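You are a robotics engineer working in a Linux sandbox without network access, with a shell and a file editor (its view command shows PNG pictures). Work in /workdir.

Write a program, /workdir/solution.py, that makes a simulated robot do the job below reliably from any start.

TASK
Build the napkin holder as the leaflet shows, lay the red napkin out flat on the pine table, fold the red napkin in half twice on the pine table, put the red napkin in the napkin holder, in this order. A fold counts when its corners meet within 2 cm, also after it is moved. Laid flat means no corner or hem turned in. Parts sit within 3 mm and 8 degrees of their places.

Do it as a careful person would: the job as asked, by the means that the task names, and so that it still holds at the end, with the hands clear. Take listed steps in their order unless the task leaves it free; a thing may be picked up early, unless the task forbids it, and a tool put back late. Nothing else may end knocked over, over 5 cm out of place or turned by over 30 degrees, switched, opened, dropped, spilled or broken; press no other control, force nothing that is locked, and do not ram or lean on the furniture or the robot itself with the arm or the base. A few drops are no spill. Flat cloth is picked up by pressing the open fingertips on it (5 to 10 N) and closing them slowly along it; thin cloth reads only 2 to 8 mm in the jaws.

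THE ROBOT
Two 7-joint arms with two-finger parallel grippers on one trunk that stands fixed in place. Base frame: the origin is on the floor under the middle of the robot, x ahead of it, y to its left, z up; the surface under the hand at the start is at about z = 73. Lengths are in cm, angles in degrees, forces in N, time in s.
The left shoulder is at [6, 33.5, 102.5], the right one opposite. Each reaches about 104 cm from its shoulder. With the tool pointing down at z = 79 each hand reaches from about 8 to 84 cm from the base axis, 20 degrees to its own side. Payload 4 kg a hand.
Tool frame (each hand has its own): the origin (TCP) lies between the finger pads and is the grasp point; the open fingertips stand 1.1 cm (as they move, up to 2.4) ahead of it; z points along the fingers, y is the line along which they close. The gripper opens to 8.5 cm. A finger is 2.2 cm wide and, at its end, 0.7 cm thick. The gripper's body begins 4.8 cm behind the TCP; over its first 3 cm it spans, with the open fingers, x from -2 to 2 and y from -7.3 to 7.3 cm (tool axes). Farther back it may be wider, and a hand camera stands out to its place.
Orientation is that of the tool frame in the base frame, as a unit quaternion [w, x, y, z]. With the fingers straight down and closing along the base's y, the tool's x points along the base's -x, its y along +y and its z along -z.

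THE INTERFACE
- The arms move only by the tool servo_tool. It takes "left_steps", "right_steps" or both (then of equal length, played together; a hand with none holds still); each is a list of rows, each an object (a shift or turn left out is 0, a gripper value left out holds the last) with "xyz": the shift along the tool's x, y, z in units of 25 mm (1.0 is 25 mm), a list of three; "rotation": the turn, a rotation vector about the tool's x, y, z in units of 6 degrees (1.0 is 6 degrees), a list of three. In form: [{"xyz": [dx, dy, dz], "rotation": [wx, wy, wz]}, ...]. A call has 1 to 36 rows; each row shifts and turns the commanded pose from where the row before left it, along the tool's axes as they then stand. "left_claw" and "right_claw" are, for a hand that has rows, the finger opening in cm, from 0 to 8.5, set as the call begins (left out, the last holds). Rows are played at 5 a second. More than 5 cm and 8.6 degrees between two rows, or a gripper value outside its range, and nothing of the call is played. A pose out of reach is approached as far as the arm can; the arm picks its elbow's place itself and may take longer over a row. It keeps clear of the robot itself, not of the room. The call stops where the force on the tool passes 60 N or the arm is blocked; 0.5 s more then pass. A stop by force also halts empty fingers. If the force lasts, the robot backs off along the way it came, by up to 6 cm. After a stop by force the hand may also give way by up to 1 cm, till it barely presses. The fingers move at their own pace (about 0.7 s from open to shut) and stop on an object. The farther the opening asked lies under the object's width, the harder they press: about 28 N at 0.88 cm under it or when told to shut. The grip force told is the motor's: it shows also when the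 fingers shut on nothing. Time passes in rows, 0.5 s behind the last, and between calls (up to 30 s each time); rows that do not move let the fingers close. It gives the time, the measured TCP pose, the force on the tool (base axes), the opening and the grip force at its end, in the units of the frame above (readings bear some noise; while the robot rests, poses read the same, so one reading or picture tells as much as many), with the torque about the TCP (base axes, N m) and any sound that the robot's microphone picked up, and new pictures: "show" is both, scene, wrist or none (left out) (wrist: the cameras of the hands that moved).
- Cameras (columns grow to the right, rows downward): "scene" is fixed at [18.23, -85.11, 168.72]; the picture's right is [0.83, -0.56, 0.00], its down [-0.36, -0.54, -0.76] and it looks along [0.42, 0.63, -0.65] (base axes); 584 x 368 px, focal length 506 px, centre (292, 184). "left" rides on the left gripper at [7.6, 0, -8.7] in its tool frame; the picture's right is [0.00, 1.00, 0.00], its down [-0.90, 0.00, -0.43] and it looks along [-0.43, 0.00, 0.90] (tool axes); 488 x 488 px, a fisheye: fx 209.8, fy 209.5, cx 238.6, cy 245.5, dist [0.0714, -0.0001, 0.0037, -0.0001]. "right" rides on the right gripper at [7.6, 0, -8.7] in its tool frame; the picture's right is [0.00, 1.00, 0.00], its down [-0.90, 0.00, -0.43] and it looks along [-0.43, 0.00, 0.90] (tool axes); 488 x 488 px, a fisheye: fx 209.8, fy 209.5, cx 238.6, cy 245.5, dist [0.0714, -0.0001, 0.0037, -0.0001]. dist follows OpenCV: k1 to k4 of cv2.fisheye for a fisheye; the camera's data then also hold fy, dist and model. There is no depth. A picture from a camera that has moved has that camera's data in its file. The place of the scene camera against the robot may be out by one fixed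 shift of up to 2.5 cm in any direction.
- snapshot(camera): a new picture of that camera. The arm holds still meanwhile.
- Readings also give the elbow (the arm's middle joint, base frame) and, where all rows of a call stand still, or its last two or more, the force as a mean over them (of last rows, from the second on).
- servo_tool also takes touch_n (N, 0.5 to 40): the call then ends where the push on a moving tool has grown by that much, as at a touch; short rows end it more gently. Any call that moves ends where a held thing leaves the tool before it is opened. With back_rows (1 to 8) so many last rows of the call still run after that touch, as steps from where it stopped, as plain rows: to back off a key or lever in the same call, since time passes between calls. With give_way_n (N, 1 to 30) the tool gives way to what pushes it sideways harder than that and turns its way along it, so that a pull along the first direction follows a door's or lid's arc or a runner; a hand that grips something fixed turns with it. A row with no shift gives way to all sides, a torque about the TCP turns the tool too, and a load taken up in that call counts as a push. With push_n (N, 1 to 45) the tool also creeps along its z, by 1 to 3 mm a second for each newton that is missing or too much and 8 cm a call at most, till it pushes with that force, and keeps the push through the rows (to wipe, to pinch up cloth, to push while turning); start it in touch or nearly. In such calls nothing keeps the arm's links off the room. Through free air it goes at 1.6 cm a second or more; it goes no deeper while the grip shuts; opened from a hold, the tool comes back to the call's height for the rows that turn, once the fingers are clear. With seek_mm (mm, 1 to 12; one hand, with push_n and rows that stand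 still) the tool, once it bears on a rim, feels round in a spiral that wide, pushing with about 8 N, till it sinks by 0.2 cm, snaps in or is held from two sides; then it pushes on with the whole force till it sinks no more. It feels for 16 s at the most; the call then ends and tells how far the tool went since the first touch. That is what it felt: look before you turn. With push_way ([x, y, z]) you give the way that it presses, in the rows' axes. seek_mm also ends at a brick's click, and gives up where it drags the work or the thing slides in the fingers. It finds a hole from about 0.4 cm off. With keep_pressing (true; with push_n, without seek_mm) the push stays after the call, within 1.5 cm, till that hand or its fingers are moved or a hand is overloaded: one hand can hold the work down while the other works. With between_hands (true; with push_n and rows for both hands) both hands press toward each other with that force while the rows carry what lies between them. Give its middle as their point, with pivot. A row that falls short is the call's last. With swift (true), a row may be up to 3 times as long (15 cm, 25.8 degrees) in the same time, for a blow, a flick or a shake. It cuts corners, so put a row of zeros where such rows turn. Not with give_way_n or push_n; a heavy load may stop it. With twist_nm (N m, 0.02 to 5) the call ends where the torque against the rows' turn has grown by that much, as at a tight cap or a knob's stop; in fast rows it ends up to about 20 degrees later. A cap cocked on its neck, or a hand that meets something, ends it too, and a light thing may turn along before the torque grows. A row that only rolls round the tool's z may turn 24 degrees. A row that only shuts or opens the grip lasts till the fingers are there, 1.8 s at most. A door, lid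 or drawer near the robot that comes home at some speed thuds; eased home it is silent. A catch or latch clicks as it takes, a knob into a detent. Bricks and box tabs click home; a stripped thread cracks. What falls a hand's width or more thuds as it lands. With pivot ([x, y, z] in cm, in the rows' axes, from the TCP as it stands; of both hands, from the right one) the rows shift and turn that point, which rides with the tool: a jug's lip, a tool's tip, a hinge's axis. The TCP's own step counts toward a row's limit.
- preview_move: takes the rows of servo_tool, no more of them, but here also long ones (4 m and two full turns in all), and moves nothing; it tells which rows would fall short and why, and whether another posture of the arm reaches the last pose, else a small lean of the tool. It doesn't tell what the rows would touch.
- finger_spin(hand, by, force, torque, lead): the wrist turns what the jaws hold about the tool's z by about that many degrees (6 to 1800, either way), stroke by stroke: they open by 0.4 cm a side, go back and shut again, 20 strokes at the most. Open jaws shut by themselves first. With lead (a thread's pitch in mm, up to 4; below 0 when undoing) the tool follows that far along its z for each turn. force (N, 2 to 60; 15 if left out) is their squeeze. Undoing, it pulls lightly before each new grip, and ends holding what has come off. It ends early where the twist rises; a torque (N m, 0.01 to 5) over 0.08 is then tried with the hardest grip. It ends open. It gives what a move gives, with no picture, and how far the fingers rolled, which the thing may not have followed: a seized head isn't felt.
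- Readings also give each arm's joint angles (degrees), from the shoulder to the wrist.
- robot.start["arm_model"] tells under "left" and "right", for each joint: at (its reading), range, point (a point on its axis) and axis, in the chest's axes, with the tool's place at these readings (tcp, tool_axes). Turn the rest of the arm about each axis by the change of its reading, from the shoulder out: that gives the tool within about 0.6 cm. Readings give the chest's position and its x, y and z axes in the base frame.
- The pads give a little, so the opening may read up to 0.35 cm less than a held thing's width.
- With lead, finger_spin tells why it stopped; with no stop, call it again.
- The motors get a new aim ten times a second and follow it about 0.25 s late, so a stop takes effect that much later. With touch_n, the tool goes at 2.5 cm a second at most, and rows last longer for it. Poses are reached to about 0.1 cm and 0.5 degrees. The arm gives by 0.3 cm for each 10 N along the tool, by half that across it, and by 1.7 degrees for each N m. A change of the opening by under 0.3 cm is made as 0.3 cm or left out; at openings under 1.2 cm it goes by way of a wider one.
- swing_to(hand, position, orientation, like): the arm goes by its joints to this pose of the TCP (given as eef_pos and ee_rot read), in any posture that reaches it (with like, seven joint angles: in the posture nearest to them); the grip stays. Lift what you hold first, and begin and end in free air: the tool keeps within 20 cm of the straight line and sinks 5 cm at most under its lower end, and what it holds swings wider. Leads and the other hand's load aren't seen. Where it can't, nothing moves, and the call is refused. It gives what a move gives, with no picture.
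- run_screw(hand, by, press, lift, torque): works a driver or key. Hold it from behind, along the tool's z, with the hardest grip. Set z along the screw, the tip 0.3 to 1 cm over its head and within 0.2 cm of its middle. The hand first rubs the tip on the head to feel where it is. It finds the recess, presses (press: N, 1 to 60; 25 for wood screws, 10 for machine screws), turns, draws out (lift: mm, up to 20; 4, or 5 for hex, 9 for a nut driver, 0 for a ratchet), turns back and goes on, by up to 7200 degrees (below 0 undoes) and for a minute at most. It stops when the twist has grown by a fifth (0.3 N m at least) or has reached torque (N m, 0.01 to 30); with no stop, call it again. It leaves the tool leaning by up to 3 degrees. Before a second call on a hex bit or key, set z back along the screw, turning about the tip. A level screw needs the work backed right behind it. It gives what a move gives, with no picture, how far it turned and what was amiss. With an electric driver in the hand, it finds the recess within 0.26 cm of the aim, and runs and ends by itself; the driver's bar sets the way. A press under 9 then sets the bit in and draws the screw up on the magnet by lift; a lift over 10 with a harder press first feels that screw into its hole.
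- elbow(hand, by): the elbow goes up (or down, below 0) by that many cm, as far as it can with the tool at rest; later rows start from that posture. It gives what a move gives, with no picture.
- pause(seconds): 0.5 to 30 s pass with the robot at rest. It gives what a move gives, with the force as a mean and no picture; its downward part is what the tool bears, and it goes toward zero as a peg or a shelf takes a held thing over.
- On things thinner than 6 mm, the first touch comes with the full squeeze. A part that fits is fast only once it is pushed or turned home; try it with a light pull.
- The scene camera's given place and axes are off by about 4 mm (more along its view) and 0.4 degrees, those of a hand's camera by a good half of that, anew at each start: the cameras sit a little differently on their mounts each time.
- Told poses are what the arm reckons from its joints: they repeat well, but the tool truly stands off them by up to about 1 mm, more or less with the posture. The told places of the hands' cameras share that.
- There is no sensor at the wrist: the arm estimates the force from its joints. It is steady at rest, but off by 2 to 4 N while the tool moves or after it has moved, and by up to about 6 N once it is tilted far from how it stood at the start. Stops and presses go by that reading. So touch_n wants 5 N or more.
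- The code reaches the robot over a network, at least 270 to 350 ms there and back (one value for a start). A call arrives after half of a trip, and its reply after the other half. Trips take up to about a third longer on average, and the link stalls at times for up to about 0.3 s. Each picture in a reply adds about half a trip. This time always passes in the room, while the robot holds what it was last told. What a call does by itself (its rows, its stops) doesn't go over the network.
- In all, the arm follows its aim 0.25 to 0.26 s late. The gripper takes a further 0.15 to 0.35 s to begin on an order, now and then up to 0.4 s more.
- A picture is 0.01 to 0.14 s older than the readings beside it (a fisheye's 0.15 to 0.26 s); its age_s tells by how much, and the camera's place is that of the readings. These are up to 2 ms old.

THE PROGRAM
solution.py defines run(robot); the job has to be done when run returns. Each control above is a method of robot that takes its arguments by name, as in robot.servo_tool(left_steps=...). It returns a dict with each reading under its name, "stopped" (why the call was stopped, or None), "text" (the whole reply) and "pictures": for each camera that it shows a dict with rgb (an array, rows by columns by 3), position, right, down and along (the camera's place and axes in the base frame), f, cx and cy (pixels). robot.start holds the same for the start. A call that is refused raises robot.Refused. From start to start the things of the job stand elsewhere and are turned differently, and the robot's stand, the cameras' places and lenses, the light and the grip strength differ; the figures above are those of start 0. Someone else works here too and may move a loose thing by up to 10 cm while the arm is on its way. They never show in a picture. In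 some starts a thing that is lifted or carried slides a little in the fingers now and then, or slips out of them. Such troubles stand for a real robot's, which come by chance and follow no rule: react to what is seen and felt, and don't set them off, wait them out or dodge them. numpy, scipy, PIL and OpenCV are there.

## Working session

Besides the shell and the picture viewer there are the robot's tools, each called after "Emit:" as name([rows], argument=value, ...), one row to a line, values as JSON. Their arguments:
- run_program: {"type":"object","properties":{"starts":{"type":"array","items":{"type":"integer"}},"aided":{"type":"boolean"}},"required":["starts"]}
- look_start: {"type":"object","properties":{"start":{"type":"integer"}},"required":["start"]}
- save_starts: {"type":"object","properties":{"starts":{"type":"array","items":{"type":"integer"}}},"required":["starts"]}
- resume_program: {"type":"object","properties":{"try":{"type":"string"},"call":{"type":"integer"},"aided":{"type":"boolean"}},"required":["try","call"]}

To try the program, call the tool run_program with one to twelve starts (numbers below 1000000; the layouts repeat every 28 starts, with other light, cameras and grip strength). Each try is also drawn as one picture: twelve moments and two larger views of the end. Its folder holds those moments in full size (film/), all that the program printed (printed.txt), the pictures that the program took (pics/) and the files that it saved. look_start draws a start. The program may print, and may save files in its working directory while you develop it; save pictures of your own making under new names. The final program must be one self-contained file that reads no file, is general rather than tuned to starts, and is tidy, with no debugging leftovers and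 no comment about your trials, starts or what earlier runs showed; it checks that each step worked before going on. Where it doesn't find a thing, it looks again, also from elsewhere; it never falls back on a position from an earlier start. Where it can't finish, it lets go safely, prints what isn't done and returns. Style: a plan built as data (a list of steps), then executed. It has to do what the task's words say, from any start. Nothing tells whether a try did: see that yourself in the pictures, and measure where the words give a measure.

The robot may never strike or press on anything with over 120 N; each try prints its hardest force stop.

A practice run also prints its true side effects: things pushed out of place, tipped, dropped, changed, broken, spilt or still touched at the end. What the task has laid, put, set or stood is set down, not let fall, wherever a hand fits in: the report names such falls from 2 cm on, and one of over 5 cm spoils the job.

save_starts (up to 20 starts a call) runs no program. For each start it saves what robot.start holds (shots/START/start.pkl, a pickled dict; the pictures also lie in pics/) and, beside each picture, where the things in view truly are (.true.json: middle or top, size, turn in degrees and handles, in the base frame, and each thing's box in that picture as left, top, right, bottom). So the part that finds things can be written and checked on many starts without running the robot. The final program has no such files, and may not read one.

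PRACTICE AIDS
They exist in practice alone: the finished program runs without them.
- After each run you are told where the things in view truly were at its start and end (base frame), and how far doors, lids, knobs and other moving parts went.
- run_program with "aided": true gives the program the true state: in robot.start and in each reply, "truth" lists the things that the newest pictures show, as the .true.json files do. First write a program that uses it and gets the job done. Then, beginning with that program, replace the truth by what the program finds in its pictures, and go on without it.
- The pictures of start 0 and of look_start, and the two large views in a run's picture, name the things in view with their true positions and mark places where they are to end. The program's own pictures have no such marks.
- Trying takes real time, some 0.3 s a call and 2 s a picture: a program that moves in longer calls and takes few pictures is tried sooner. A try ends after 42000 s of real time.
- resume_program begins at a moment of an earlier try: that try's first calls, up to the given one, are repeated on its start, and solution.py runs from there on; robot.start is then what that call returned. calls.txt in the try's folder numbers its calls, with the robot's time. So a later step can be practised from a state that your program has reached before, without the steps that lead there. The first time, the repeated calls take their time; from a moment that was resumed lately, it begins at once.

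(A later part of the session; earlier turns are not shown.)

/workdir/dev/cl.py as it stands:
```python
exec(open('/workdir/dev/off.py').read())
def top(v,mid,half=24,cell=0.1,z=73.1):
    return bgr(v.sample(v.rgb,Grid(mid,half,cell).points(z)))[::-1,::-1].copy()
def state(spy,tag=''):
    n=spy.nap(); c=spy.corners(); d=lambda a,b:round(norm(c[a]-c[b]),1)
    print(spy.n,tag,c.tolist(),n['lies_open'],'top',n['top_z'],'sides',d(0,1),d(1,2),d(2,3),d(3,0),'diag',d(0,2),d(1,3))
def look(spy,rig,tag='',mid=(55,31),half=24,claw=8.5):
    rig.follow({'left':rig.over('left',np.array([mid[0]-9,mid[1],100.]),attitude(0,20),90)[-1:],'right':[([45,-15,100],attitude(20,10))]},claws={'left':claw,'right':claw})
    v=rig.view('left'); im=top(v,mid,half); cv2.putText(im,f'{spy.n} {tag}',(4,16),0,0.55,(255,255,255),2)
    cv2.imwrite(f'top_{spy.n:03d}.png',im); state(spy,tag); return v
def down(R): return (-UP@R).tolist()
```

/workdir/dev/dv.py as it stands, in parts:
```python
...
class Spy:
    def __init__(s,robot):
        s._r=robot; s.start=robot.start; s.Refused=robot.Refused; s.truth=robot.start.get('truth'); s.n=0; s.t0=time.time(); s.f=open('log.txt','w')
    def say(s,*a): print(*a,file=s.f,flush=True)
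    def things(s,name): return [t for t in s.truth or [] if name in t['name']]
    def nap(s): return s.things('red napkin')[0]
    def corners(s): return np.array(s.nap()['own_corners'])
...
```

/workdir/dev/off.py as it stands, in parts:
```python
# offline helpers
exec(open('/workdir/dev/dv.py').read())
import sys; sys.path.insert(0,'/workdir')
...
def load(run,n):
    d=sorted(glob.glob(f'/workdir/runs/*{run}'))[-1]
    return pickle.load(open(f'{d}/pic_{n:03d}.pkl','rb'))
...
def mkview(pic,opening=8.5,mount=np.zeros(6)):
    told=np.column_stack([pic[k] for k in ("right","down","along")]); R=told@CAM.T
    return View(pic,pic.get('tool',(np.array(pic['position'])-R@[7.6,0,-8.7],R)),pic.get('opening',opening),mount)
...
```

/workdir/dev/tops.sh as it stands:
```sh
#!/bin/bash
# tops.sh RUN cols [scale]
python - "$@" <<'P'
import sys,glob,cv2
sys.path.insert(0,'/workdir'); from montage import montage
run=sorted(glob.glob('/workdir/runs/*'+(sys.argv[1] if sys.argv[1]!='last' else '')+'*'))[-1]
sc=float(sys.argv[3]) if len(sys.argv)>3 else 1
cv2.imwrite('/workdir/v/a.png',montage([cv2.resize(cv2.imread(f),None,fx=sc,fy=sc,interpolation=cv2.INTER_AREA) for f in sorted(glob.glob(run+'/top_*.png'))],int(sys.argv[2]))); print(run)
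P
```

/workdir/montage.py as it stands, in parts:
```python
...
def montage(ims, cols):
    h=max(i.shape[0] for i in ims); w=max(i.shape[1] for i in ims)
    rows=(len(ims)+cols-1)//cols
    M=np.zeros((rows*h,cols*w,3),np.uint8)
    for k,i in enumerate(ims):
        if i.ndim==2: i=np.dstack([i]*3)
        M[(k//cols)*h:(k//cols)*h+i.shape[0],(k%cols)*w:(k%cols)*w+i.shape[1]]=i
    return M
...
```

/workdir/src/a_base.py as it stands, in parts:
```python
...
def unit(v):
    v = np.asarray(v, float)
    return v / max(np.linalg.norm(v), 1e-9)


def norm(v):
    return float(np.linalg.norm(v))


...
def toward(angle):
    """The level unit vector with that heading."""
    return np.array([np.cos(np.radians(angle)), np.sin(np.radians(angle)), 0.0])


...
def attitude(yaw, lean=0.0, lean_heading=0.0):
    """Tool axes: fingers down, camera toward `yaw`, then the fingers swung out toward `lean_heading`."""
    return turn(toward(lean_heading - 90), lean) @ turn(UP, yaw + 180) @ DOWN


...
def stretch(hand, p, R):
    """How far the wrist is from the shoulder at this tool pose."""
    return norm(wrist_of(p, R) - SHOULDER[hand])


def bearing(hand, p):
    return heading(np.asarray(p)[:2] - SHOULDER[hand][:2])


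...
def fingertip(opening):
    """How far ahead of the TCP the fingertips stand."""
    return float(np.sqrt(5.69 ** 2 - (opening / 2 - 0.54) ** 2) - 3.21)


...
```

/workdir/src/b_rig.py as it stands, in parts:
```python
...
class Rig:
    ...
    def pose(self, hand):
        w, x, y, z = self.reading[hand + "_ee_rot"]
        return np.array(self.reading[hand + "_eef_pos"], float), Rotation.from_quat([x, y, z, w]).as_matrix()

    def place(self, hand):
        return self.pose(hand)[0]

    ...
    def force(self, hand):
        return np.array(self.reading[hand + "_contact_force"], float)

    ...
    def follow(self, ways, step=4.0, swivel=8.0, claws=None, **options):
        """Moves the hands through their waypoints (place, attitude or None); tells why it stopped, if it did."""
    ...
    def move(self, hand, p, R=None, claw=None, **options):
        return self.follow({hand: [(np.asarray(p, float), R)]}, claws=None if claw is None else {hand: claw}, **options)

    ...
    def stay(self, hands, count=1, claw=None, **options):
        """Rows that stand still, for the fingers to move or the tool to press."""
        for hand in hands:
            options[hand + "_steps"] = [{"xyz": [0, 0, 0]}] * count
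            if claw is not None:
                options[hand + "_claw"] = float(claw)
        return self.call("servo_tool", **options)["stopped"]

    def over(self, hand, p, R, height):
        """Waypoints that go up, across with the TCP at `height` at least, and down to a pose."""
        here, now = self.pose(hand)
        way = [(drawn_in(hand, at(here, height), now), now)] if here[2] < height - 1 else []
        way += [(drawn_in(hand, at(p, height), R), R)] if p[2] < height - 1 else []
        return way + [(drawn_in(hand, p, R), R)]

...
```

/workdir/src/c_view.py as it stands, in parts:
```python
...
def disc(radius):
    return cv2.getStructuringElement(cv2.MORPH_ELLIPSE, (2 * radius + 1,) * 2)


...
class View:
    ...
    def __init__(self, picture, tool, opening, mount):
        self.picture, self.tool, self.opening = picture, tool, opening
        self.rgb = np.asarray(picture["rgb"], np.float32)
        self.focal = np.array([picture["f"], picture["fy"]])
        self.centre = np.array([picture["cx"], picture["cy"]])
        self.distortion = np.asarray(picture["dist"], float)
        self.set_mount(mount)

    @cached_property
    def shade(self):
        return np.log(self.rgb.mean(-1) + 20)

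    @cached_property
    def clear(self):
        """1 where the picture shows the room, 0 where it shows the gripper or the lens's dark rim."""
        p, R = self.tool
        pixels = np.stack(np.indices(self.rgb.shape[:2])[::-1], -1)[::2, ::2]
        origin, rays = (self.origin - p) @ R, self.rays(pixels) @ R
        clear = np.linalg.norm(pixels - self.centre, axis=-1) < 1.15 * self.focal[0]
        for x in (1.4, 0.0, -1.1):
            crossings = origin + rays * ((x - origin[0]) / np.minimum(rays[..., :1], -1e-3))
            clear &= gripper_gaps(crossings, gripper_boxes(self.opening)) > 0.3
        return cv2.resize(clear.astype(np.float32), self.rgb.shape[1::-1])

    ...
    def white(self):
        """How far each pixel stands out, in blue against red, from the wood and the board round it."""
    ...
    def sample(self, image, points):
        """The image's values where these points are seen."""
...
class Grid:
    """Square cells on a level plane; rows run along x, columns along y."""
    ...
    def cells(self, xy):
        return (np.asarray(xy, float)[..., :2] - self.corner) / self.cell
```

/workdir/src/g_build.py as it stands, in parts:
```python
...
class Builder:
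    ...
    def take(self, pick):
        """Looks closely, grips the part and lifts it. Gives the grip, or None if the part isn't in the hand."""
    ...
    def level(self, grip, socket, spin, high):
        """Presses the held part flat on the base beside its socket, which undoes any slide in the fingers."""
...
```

View /workdir/v/a.png

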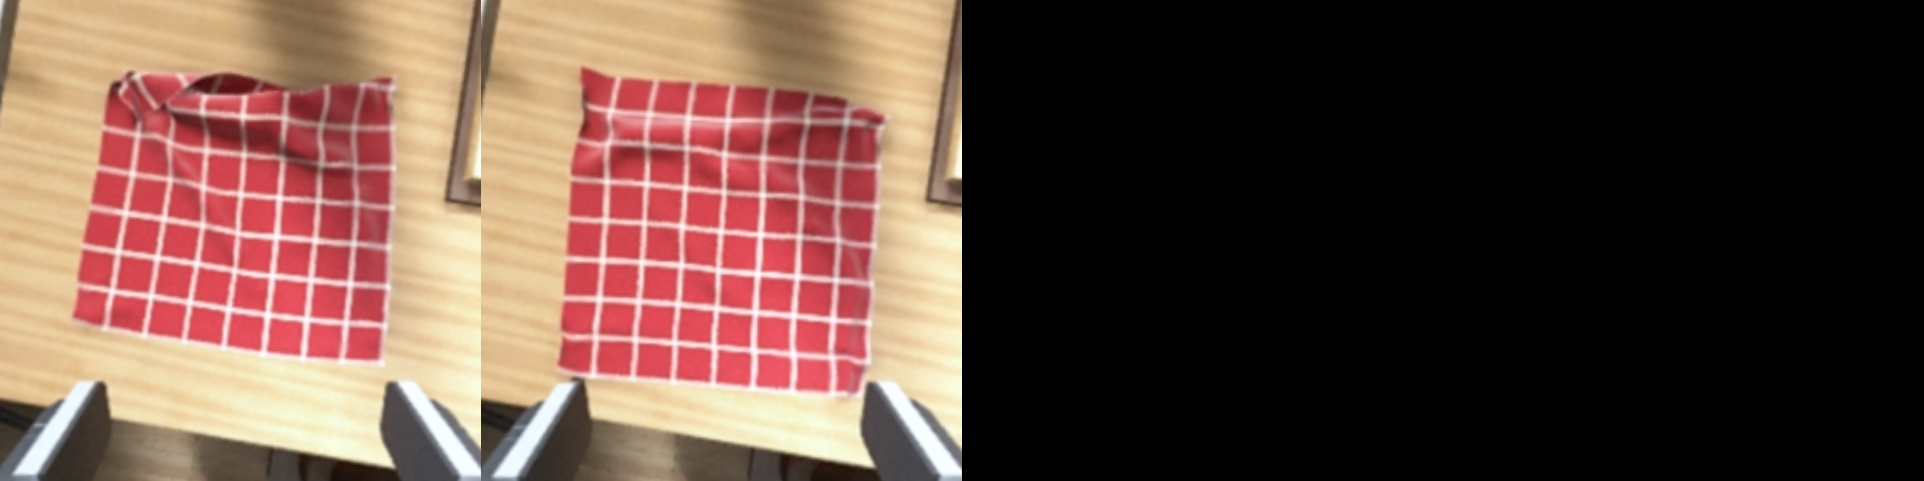

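```bash
cd /workdir; cat >> dev/cl.py <<'E'
def tool_at(h,xy,yaw,opening=0.0,least=0):
    b=bearing(h,xy)
    for lean in range(least,60,2):
        R=attitude(b if yaw is None else yaw,lean,b)
        c=np.array([[x,y,fingertip(opening)] for x in (-1.1,1.1) for y in (-opening/2-0.7,opening/2+0.7)])@R.T
        p=at(xy,73)-fingertip(opening)*R[:,2]; p[2]=73-c[:,2].min()
        if stretch(h,p,R)<69: return p,R
def press(rig,h,xy,yaw=None,F=6,opening=0.0,keep=False):
    p,R=tool_at(h,xy,yaw,opening)
    rig.follow({h:rig.over(h,p+2.5*UP,R,84)},claws={h:opening})
    rig.move(h,p+0.6*UP,R,step=1.5)
    rig.stay([h],4,push_n=F,push_way=down(R),**({'keep_pressing':True} if keep else {}))
    return R
def drag(rig,h,by,F=6,step=0.7):
    p,R=rig.pose(h)
    s=rig.move(h,p+at(by,0),R,step=step,push_n=F,push_way=down(R)); print('  drag',h,np.round(rig.place(h)-p,1),rig.force(h),s)
def up(rig,*hs): rig.follow({h:[(rig.place(h)+7*UP,None)] for h in hs},step=2.5)
E
cat > solution.py <<'E'
exec(open('/workdir/dev/cl.py').read())
def run(robot):
    spy=Spy(robot); rig=Rig(spy)
    look(spy,rig,'before')
    press(rig,'right',(67.3,16.2),0); drag(rig,'right',(-4,0)); up(rig,'right')
    look(spy,rig,'inward')
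    press(rig,'left',(48,42),0,F=15,keep=False)
    press(rig,'right',(55,24),0); drag(rig,'right',(14,-5),F=4); up(rig,'right','left')
    look(spy,rig,'sweep r')
    press(rig,'right',(46,22),30,F=15,keep=False)
    press(rig,'left',(58,39),0); drag(rig,'left',(17,7),F=4); up(rig,'right','left')
    look(spy,rig,'sweep l')
E
```

```text
(no output)
```

Emit:
resume_program(try="010_start0", call=59, aided=true)

```text
start 0: the program crashed; ended at 138 s after 0 calls; force stops 0; side effects: none; picture: runs/022_start0/film.png
truly, at the start (base frame, cm): napkin holder middle [71.3, -5.6, 75.0], turned -99.0 degrees; long picket fence middle [77.6, -35.0, 76.3], turned 72.0 degrees; long picket fence middle [74.9, -29.2, 76.3], turned -99.0 degrees; long picket fence middle [69.8, -28.4, 76.3], turned -99.0 degrees; turned green tree middle [62.5, -31.9, 77.4], turned 30.0 degrees; turned green tree middle [66.7, -40.5, 76.2], turned 153.0 degrees; turned green tree middle [52.2, -18.6, 76.2], turned 127.0 degrees; turned green tree middle [56.4, -25.2, 77.4], turned 179.0 degrees; red napkin middle [89.1, 25.2, 74.4], its own corners [[91.4, 28.7, 73.1], [98.2, 23.6, 74.1], [93.4, 14.5, 73.3], [77.2, 32.9, 73.2]], 34% lying open; pine table top [64.9, -26.4, 73.0], turned -100.0 degrees; napkin holder top [71.3, -5.6, 75.8], turned -99.0 degrees; brown project board middle [70.0, -13.8, 73.6], turned -99.0 degrees
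truly, at the end (base frame, cm): napkin holder middle [71.3, -5.6, 75.0], turned -99.0 degrees; long picket fence middle [77.6, -35.0, 76.3], turned 72.0 degrees; long picket fence middle [74.9, -29.2, 76.3], turned -99.0 degrees; long picket fence middle [69.8, -28.4, 76.3], turned -99.0 degrees; turned green tree middle [62.5, -31.9, 77.4], turned 30.0 degrees; turned green tree middle [66.7, -40.5, 76.2], turned 153.0 degrees; turned green tree middle [52.2, -18.6, 76.2], turned 127.0 degrees; turned green tree middle [56.4, -25.2, 77.4], turned 179.0 degrees; red napkin middle [55.5, 30.9, 73.3], its own corners [[39.3, 17.2, 73.1], [66.2, 15.4, 73.1], [71.9, 44.8, 74.1], [42.4, 46.9, 75.1]], 92% lying open; pine table top [64.9, -26.4, 73.0], turned -100.0 degrees; napkin holder top [71.3, -5.6, 75.8], turned -99.0 degrees; brown project board middle [70.0, -13.8, 73.6], turned -99.0 degrees
Traceback (most recent call last):
  File "solution.py", line 3, in run
    spy=Spy(robot); rig=Rig(spy)
                        ~~~^^^^^
  File "/workdir/src/b_rig.py", line 14, in __init__
    (p, R), (origin, axes) = self.pose(hand), told_pose(robot.start["pictures"][hand])
                                                        ~~~~~~~~~~~~~~~~~~~~~~~^^^^^^
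KeyError: 'left'
```

```bash
cd /workdir; dev/tops.sh last 4 1
```

```text
Traceback (most recent call last):
  File "<stdin>", line 5, in <module>
  File "/workdir/montage.py", line 3, in montage
    h=max(i.shape[0] for i in ims); w=max(i.shape[1] for i in ims)
ValueError: max() iterable argument is empty
```

View /workdir/v/a.png

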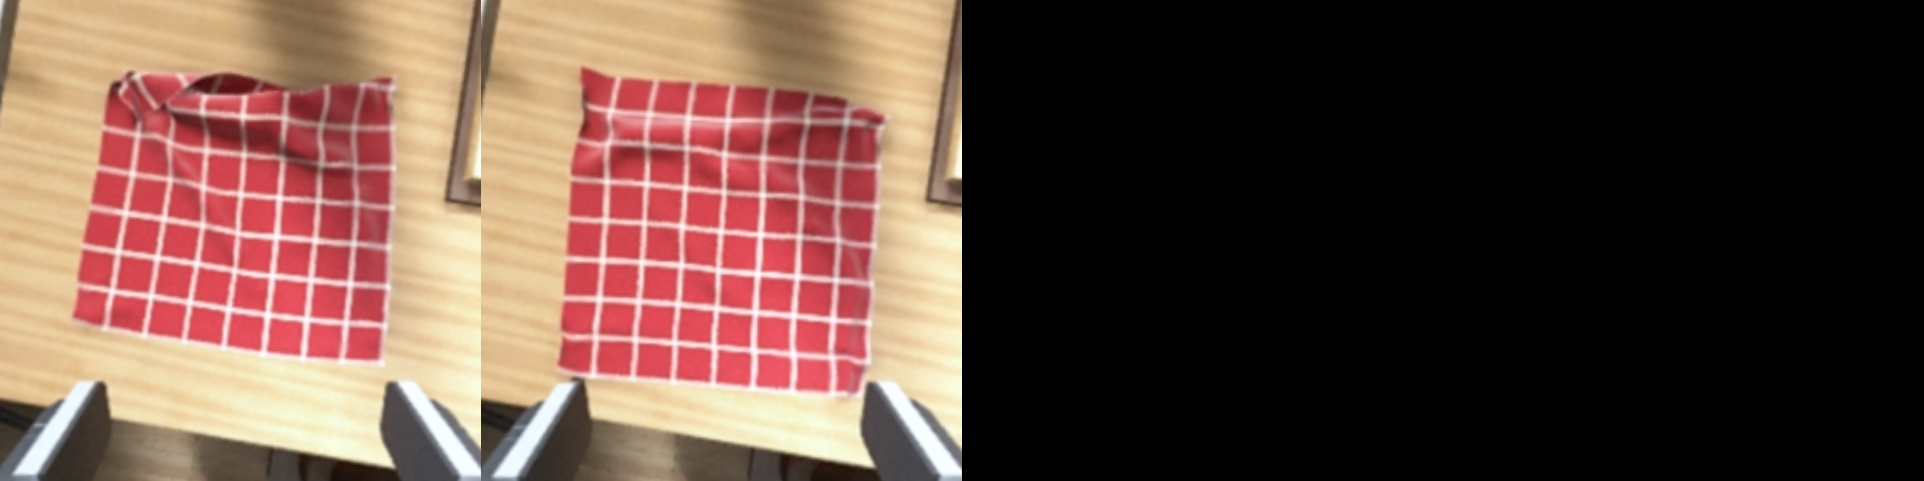

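```bash
cd /workdir; python - <<'E'
s=open('dev/dv.py').read()
s=s.replace("s.f=open('log.txt','w')\n","s.f=open('log.txt','w')\n        for c in HANDS:\n            if c not in s.start['pictures']: s.start['pictures'][c]=s.snapshot(camera=c)['pictures'][c]\n")
open('dev/dv.py','w').write(s)
E
sed -i 's|^python - |rm -f /workdir/v/a.png; python - |' dev/tops.sh
```

```text
(no output)
```

Emit:
resume_program(try="010_start0", call=59, aided=true)

```text
start 0: the program ran to its end; ended at 200 s after 31 calls; force stops 0; side effects: none; picture: runs/023_start0/film.png
truly, at the start (base frame, cm): napkin holder middle [71.3, -5.6, 75.0], turned -99.0 degrees; long picket fence middle [77.6, -35.0, 76.3], turned 72.0 degrees; long picket fence middle [74.9, -29.2, 76.3], turned -99.0 degrees; long picket fence middle [69.8, -28.4, 76.3], turned -99.0 degrees; turned green tree middle [62.5, -31.9, 77.4], turned 30.0 degrees; turned green tree middle [66.7, -40.5, 76.2], turned 153.0 degrees; turned green tree middle [52.2, -18.6, 76.2], turned 127.0 degrees; turned green tree middle [56.4, -25.2, 77.4], turned 179.0 degrees; red napkin middle [89.1, 25.2, 74.4], its own corners [[91.4, 28.7, 73.1], [98.2, 23.6, 74.1], [93.4, 14.5, 73.3], [77.2, 32.9, 73.2]], 34% lying open; pine table top [64.9, -26.4, 73.0], turned -100.0 degrees; napkin holder top [71.3, -5.6, 75.8], turned -99.0 degrees; brown project board middle [70.0, -13.8, 73.6], turned -99.0 degrees
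truly, at the end (base frame, cm): napkin holder middle [71.3, -5.6, 75.0], turned -99.0 degrees; long picket fence middle [77.6, -35.0, 76.3], turned 72.0 degrees; long picket fence middle [74.9, -29.2, 76.3], turned -99.0 degrees; long picket fence middle [69.8, -28.4, 76.3], turned -99.0 degrees; turned green tree middle [62.5, -31.9, 77.4], turned 30.0 degrees; turned green tree middle [66.7, -40.5, 76.2], turned 153.0 degrees; turned green tree middle [52.2, -18.6, 76.2], turned 127.0 degrees; turned green tree middle [56.4, -25.2, 77.4], turned 179.0 degrees; red napkin middle [70.3, 36.8, 73.5], its own corners [[53.1, 27.7, 73.1], [73.8, 20.0, 73.4], [88.6, 45.8, 74.0], [60.1, 52.0, 74.4]], 72% lying open; pine table top [64.9, -26.4, 73.0], turned -100.0 degrees; napkin holder top [71.3, -5.6, 75.8], turned -99.0 degrees; brown project board middle [70.0, -13.8, 73.6], turned -99.0 degrees
4 before [[39.3, 17.2, 73.1], [66.2, 15.4, 73.1], [71.9, 44.8, 74.1], [42.4, 46.9, 75.1]] 0.92 top 75.1 sides 27.0 30.0 29.6 29.9 diag 42.7 39.5
  drag right [-3.8  0.  -0. ] [ 1.8 -0.4  6.7] None
11 inward [[39.3, 17.2, 73.1], [66.4, 15.5, 73.1], [72.2, 44.6, 74.0], [42.4, 46.9, 75.1]] 0.92 top 75.1 sides 27.2 29.7 29.9 29.9 diag 42.8 39.6
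  drag right [12.1 -4.6  0. ] [-1.  -0.2  4.7] None
21 sweep r [[50.6, 14.2, 73.1], [72.8, 17.3, 73.1], [71.5, 46.6, 74.0], [45.2, 43.8, 73.5]] 0.77 top 76.2 sides 22.4 29.3 26.5 30.1 diag 38.6 38.3
  drag left [17.   6.9  0. ] [-0.2 -2.1  4.7] None
31 sweep l [[53.1, 27.7, 73.1], [73.8, 20.0, 73.4], [88.6, 45.8, 74.0], [60.1, 52.0, 74.4]] 0.72 top 75.3 sides 22.1 29.7 29.2 25.3 diag 39.9 34.8
```

```bash
cd /workdir; dev/tops.sh last 4 1
```

```text
/workdir/runs/023_start0
```

View /workdir/v/a.png

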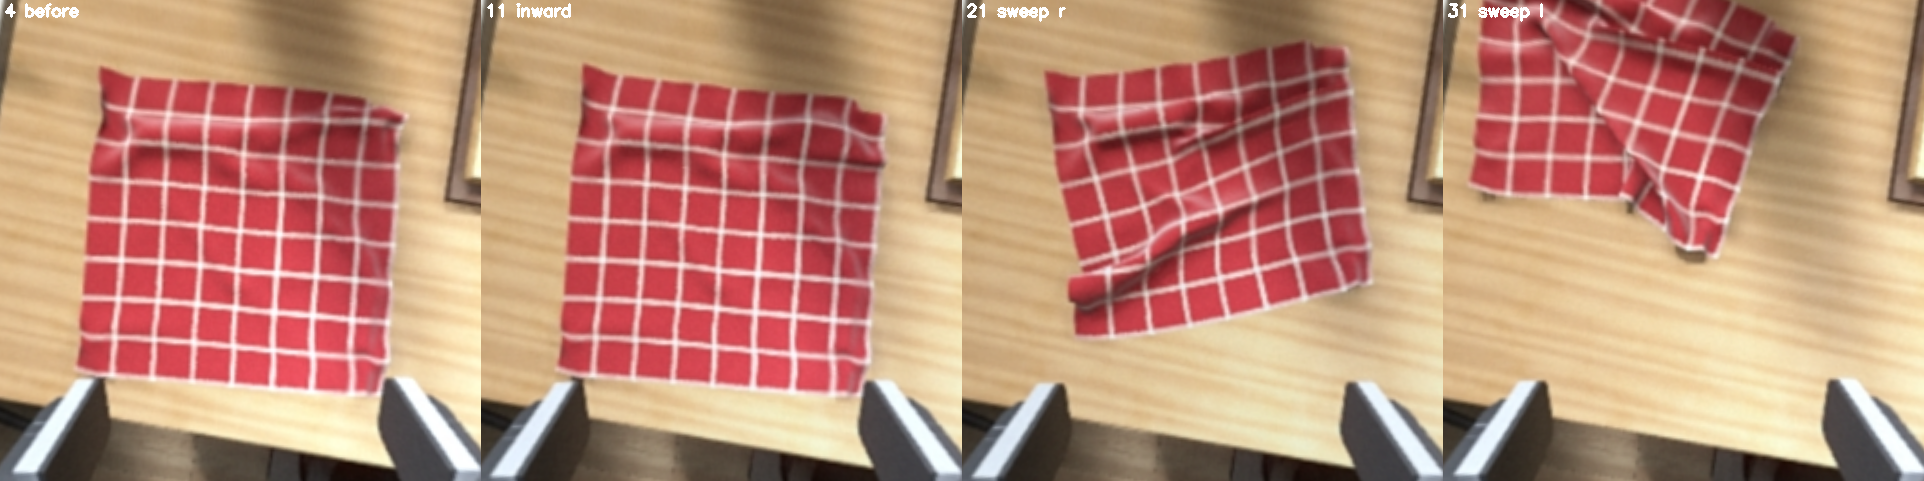

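```bash
cd /workdir; cat > src/h_napkin.py <<'E'


# ---------------------------------------------------------------- seeing the napkin

CLOTH_Z = TABLE_Z + 0.15
CHECK = 3.9
SIDE = 8 * CHECK


def across(v):
    """The level vector a quarter turn to the left."""
    return np.array([-v[1], v[0]])


@dataclass(eq=False)
class Corner:
    """A pointed place of the napkin's outline; `sides` lead away from it, the cloth to the left of the first."""
    tip: np.ndarray
    sides: np.ndarray
    gap: float = 0.0
    plain: float = 0.0

    def point(self, a, b):
        return self.tip + a * self.sides[0] + b * self.sides[1]


class Spread:
    """The napkin as seen from above, on the table's level."""

    def __init__(self, views, middle, z=CLOTH_Z):
        self.grid = Grid(middle, 40, 0.125)
        points = self.grid.points(z)
        nearness = np.array([(view.sample(view.clear, points) > 0.9) / np.linalg.norm(points - view.origin, axis=-1)
                             for view in views])
        self.seen = nearness.max(0) > 0
        self.redness = np.choose(nearness.argmax(0), [view.sample(view.redness, points) for view in views]) * self.seen
        full = np.median(np.r_[self.redness[self.redness > 0.4], 1.0])
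        red = cv2.morphologyEx(np.uint8(self.redness > 0.3 * full), cv2.MORPH_OPEN, disc(1))
        outlines = cv2.findContours(cv2.morphologyEx(red, cv2.MORPH_CLOSE, disc(6)), cv2.RETR_EXTERNAL,
                                    cv2.CHAIN_APPROX_NONE)[0]
        outline = max(outlines, key=cv2.contourArea, default=np.zeros((1, 1, 2), np.int32))
        self.cloth = cv2.drawContours(np.zeros(self.grid.shape, np.float32), [outline], 0, 1, -1)
        self.area = self.cloth.sum() * self.grid.cell ** 2
        self.outline = self.evenly(self.grid.xy(outline[:, 0, ::-1]))
        ground = cv2.morphologyEx(self.redness, cv2.MORPH_CLOSE, disc(5))
        self.lines = np.clip((ground - self.redness) / np.maximum(0.5 * ground, 0.2), 0, 1) * self.cloth

    @staticmethod
    def evenly(points):
        """A closed line, smoothed, as points a millimetre apart that run anticlockwise."""
        points = ndimage.gaussian_filter1d(points, 1.5, axis=0, mode="wrap")
        if cv2.contourArea(np.float32(points), oriented=True) < 0:
            points = points[::-1]
        run = np.r_[0, np.cumsum(np.linalg.norm(np.diff(points, axis=0), axis=1))]
        return np.column_stack([np.interp(np.arange(0, run[-1] + 0.05, 0.1), run, values) for values in points.T])

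    def value(self, image, xy):
        return ndimage.map_coordinates(image, np.moveaxis(self.grid.cells(xy), -1, 0), order=1, output=float)

    @property
    def middle(self):
        return self.grid.xy(np.argwhere(self.cloth).mean(0))

    @property
    def in_full_view(self):
        rim = self.outline[:, None] + np.array([toward(angle)[:2] for angle in range(0, 360, 90)])
        return self.area > 60 and self.value(self.seen, rim).min() > 0.5

    @cached_property
    def points(self):
        """All pointed places of the outline, those most like a flat corner of the napkin first."""
        ahead, behind = (np.roll(self.outline, -shift, 0) - self.outline for shift in (25, -25))
        angle = np.degrees(np.arctan2(ahead[:, 0] * behind[:, 1] - ahead[:, 1] * behind[:, 0], np.sum(ahead * behind, 1)))
        angle = ndimage.gaussian_filter1d(angle % 360, 2, mode="wrap")
        peaks = np.flatnonzero((angle == ndimage.minimum_filter1d(angle, 41, mode="wrap")) & (angle < 135))
        return sorted(map(self.corner_at, peaks), key=lambda corner: -corner.plain)

    def corner_at(self, index):
        runs = [self.outline.take(index + way * np.arange(7, 36), 0, mode="wrap") for way in (1, -1)]
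        sides = np.array([unit(run[-10:].mean(0) - run[:10].mean(0)) for run in runs])
        along = np.linalg.lstsq(sides.T * (1, -1), runs[1].mean(0) - runs[0].mean(0), rcond=None)[0]
        tip = runs[0].mean(0) + along[0] * sides[0]
        if norm(tip - self.outline[index]) > 1.5:
            return Corner(self.outline[index], sides, 1.5)
        corner = Corner(tip, sides, np.linalg.norm(self.outline - tip, axis=1).min())
        corner.plain = self.plainness(corner)
        return corner

    def plainness(self, corner):
        """From 0 to 1, how much a corner looks like one whole check that lies flat, with bare table round it."""
        steps = np.arange(-1.0, 5.6, 0.1)
        a, b = np.meshgrid(steps, steps, indexing="ij")
        xy = corner.point(a[..., None], b[..., None])
        lines, cloth, seen = (self.value(image, xy) for image in (self.lines, self.cloth, self.seen))
        score = np.exp(-(corner.sides[0] @ corner.sides[1] / 0.4) ** 2 - (corner.gap / 1.0) ** 2) * seen.mean() ** 4
        for image in (lines, lines.T):
            ridge = ndimage.maximum_filter1d(image[:, (steps > 0.7) & (steps < 5.2)], 4, axis=0).mean(1)
            score *= np.max(np.minimum(ridge / 0.8, 1) * np.exp(-((steps - CHECK + 0.1) / 0.9) ** 4))
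        inner = (np.minimum(a, b) > 0.6) & (np.maximum(a, b) < 2.8)
        outer = (np.minimum(a, b) < -0.5) & (np.maximum(a, b) < 4)
        return float(score * np.exp(-5 * lines[inner].mean()) * (1 - cloth[outer].mean()))
E
python - <<'E'
p='/workdir/src/c_view.py'; s=open(p).read()
s=s.replace('''    @cached_property
    def any_green''','''    @cached_property
    def redness(self):
        """About 1 on the red cloth, about 0 on wood and on white."""
        red, green, blue = np.log(self.rgb + 8).transpose(2, 0, 1)
        return cv2.GaussianBlur(red - 2 * green + blue, (0, 0), 0.6)

    @cached_property
    def any_green''')
open(p,'w').write(s)
E
cat >> dev/cl.py <<'E'
def draw(sp,v,half=24,mid=None,truth=None,tag=''):
    mid=sp.middle if mid is None else mid
    g=Grid(mid,half,0.1); im=top(v,mid,half); n=g.shape[0]-1
    P=lambda xy:tuple(int(round(x)) for x in (n-g.cells(xy))[::-1])
    for q in sp.outline[::6]: cv2.circle(im,P(q),0,(0,255,255),1)
    for c in sp.points:
        col=(0,255,0) if c.plain>0.4 else (255,200,0)
        if c.plain>0.03:
            cv2.polylines(im,[np.array([P(c.point(3,0)),P(c.tip),P(c.point(0,3))])],False,col,1); cv2.putText(im,f'{c.plain:.2f}',P(c.point(-1.5,-1.5)),0,0.5,col,2)
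    for k,c in enumerate(truth if truth is not None else []): cv2.circle(im,P(c),3,(255,0,0),-1); cv2.putText(im,str(k),P(c),0,0.5,(255,255,255),1)
    cv2.putText(im,f'{tag} {sp.area/SIDE**2:.2f}',(4,16),0,0.55,(255,255,255),2)
    return im
E
cat > dev/t_n1.py <<'E'
exec(open('/workdir/dev/cl.py').read())
ims=[]
for run,n in [(f'015_start{s}',1) for s in (2,5,7,8,13,22,25,27)]+[('023_start0',k) for k in (4,21)]+[('010_start0',2),('010_start0',21)]:
    pics,t=load(run,n); v=mkview(pics['left']); nap=[x for x in t if 'red napkin' in x['name']][0]
    t0=time.time(); sp=Spread([v],nap['centre'][:2]); sp.points; 
    ims.append(draw(sp,v,20,truth=nap['own_corners'],tag=f"{nap['lies_open']}"))
print(time.time()-t0); cv2.imwrite('v/a.png',montage(ims,4))
E
rm -f v/a.png; python dev/t_n1.py
```

```text
0.36827611923217773
```

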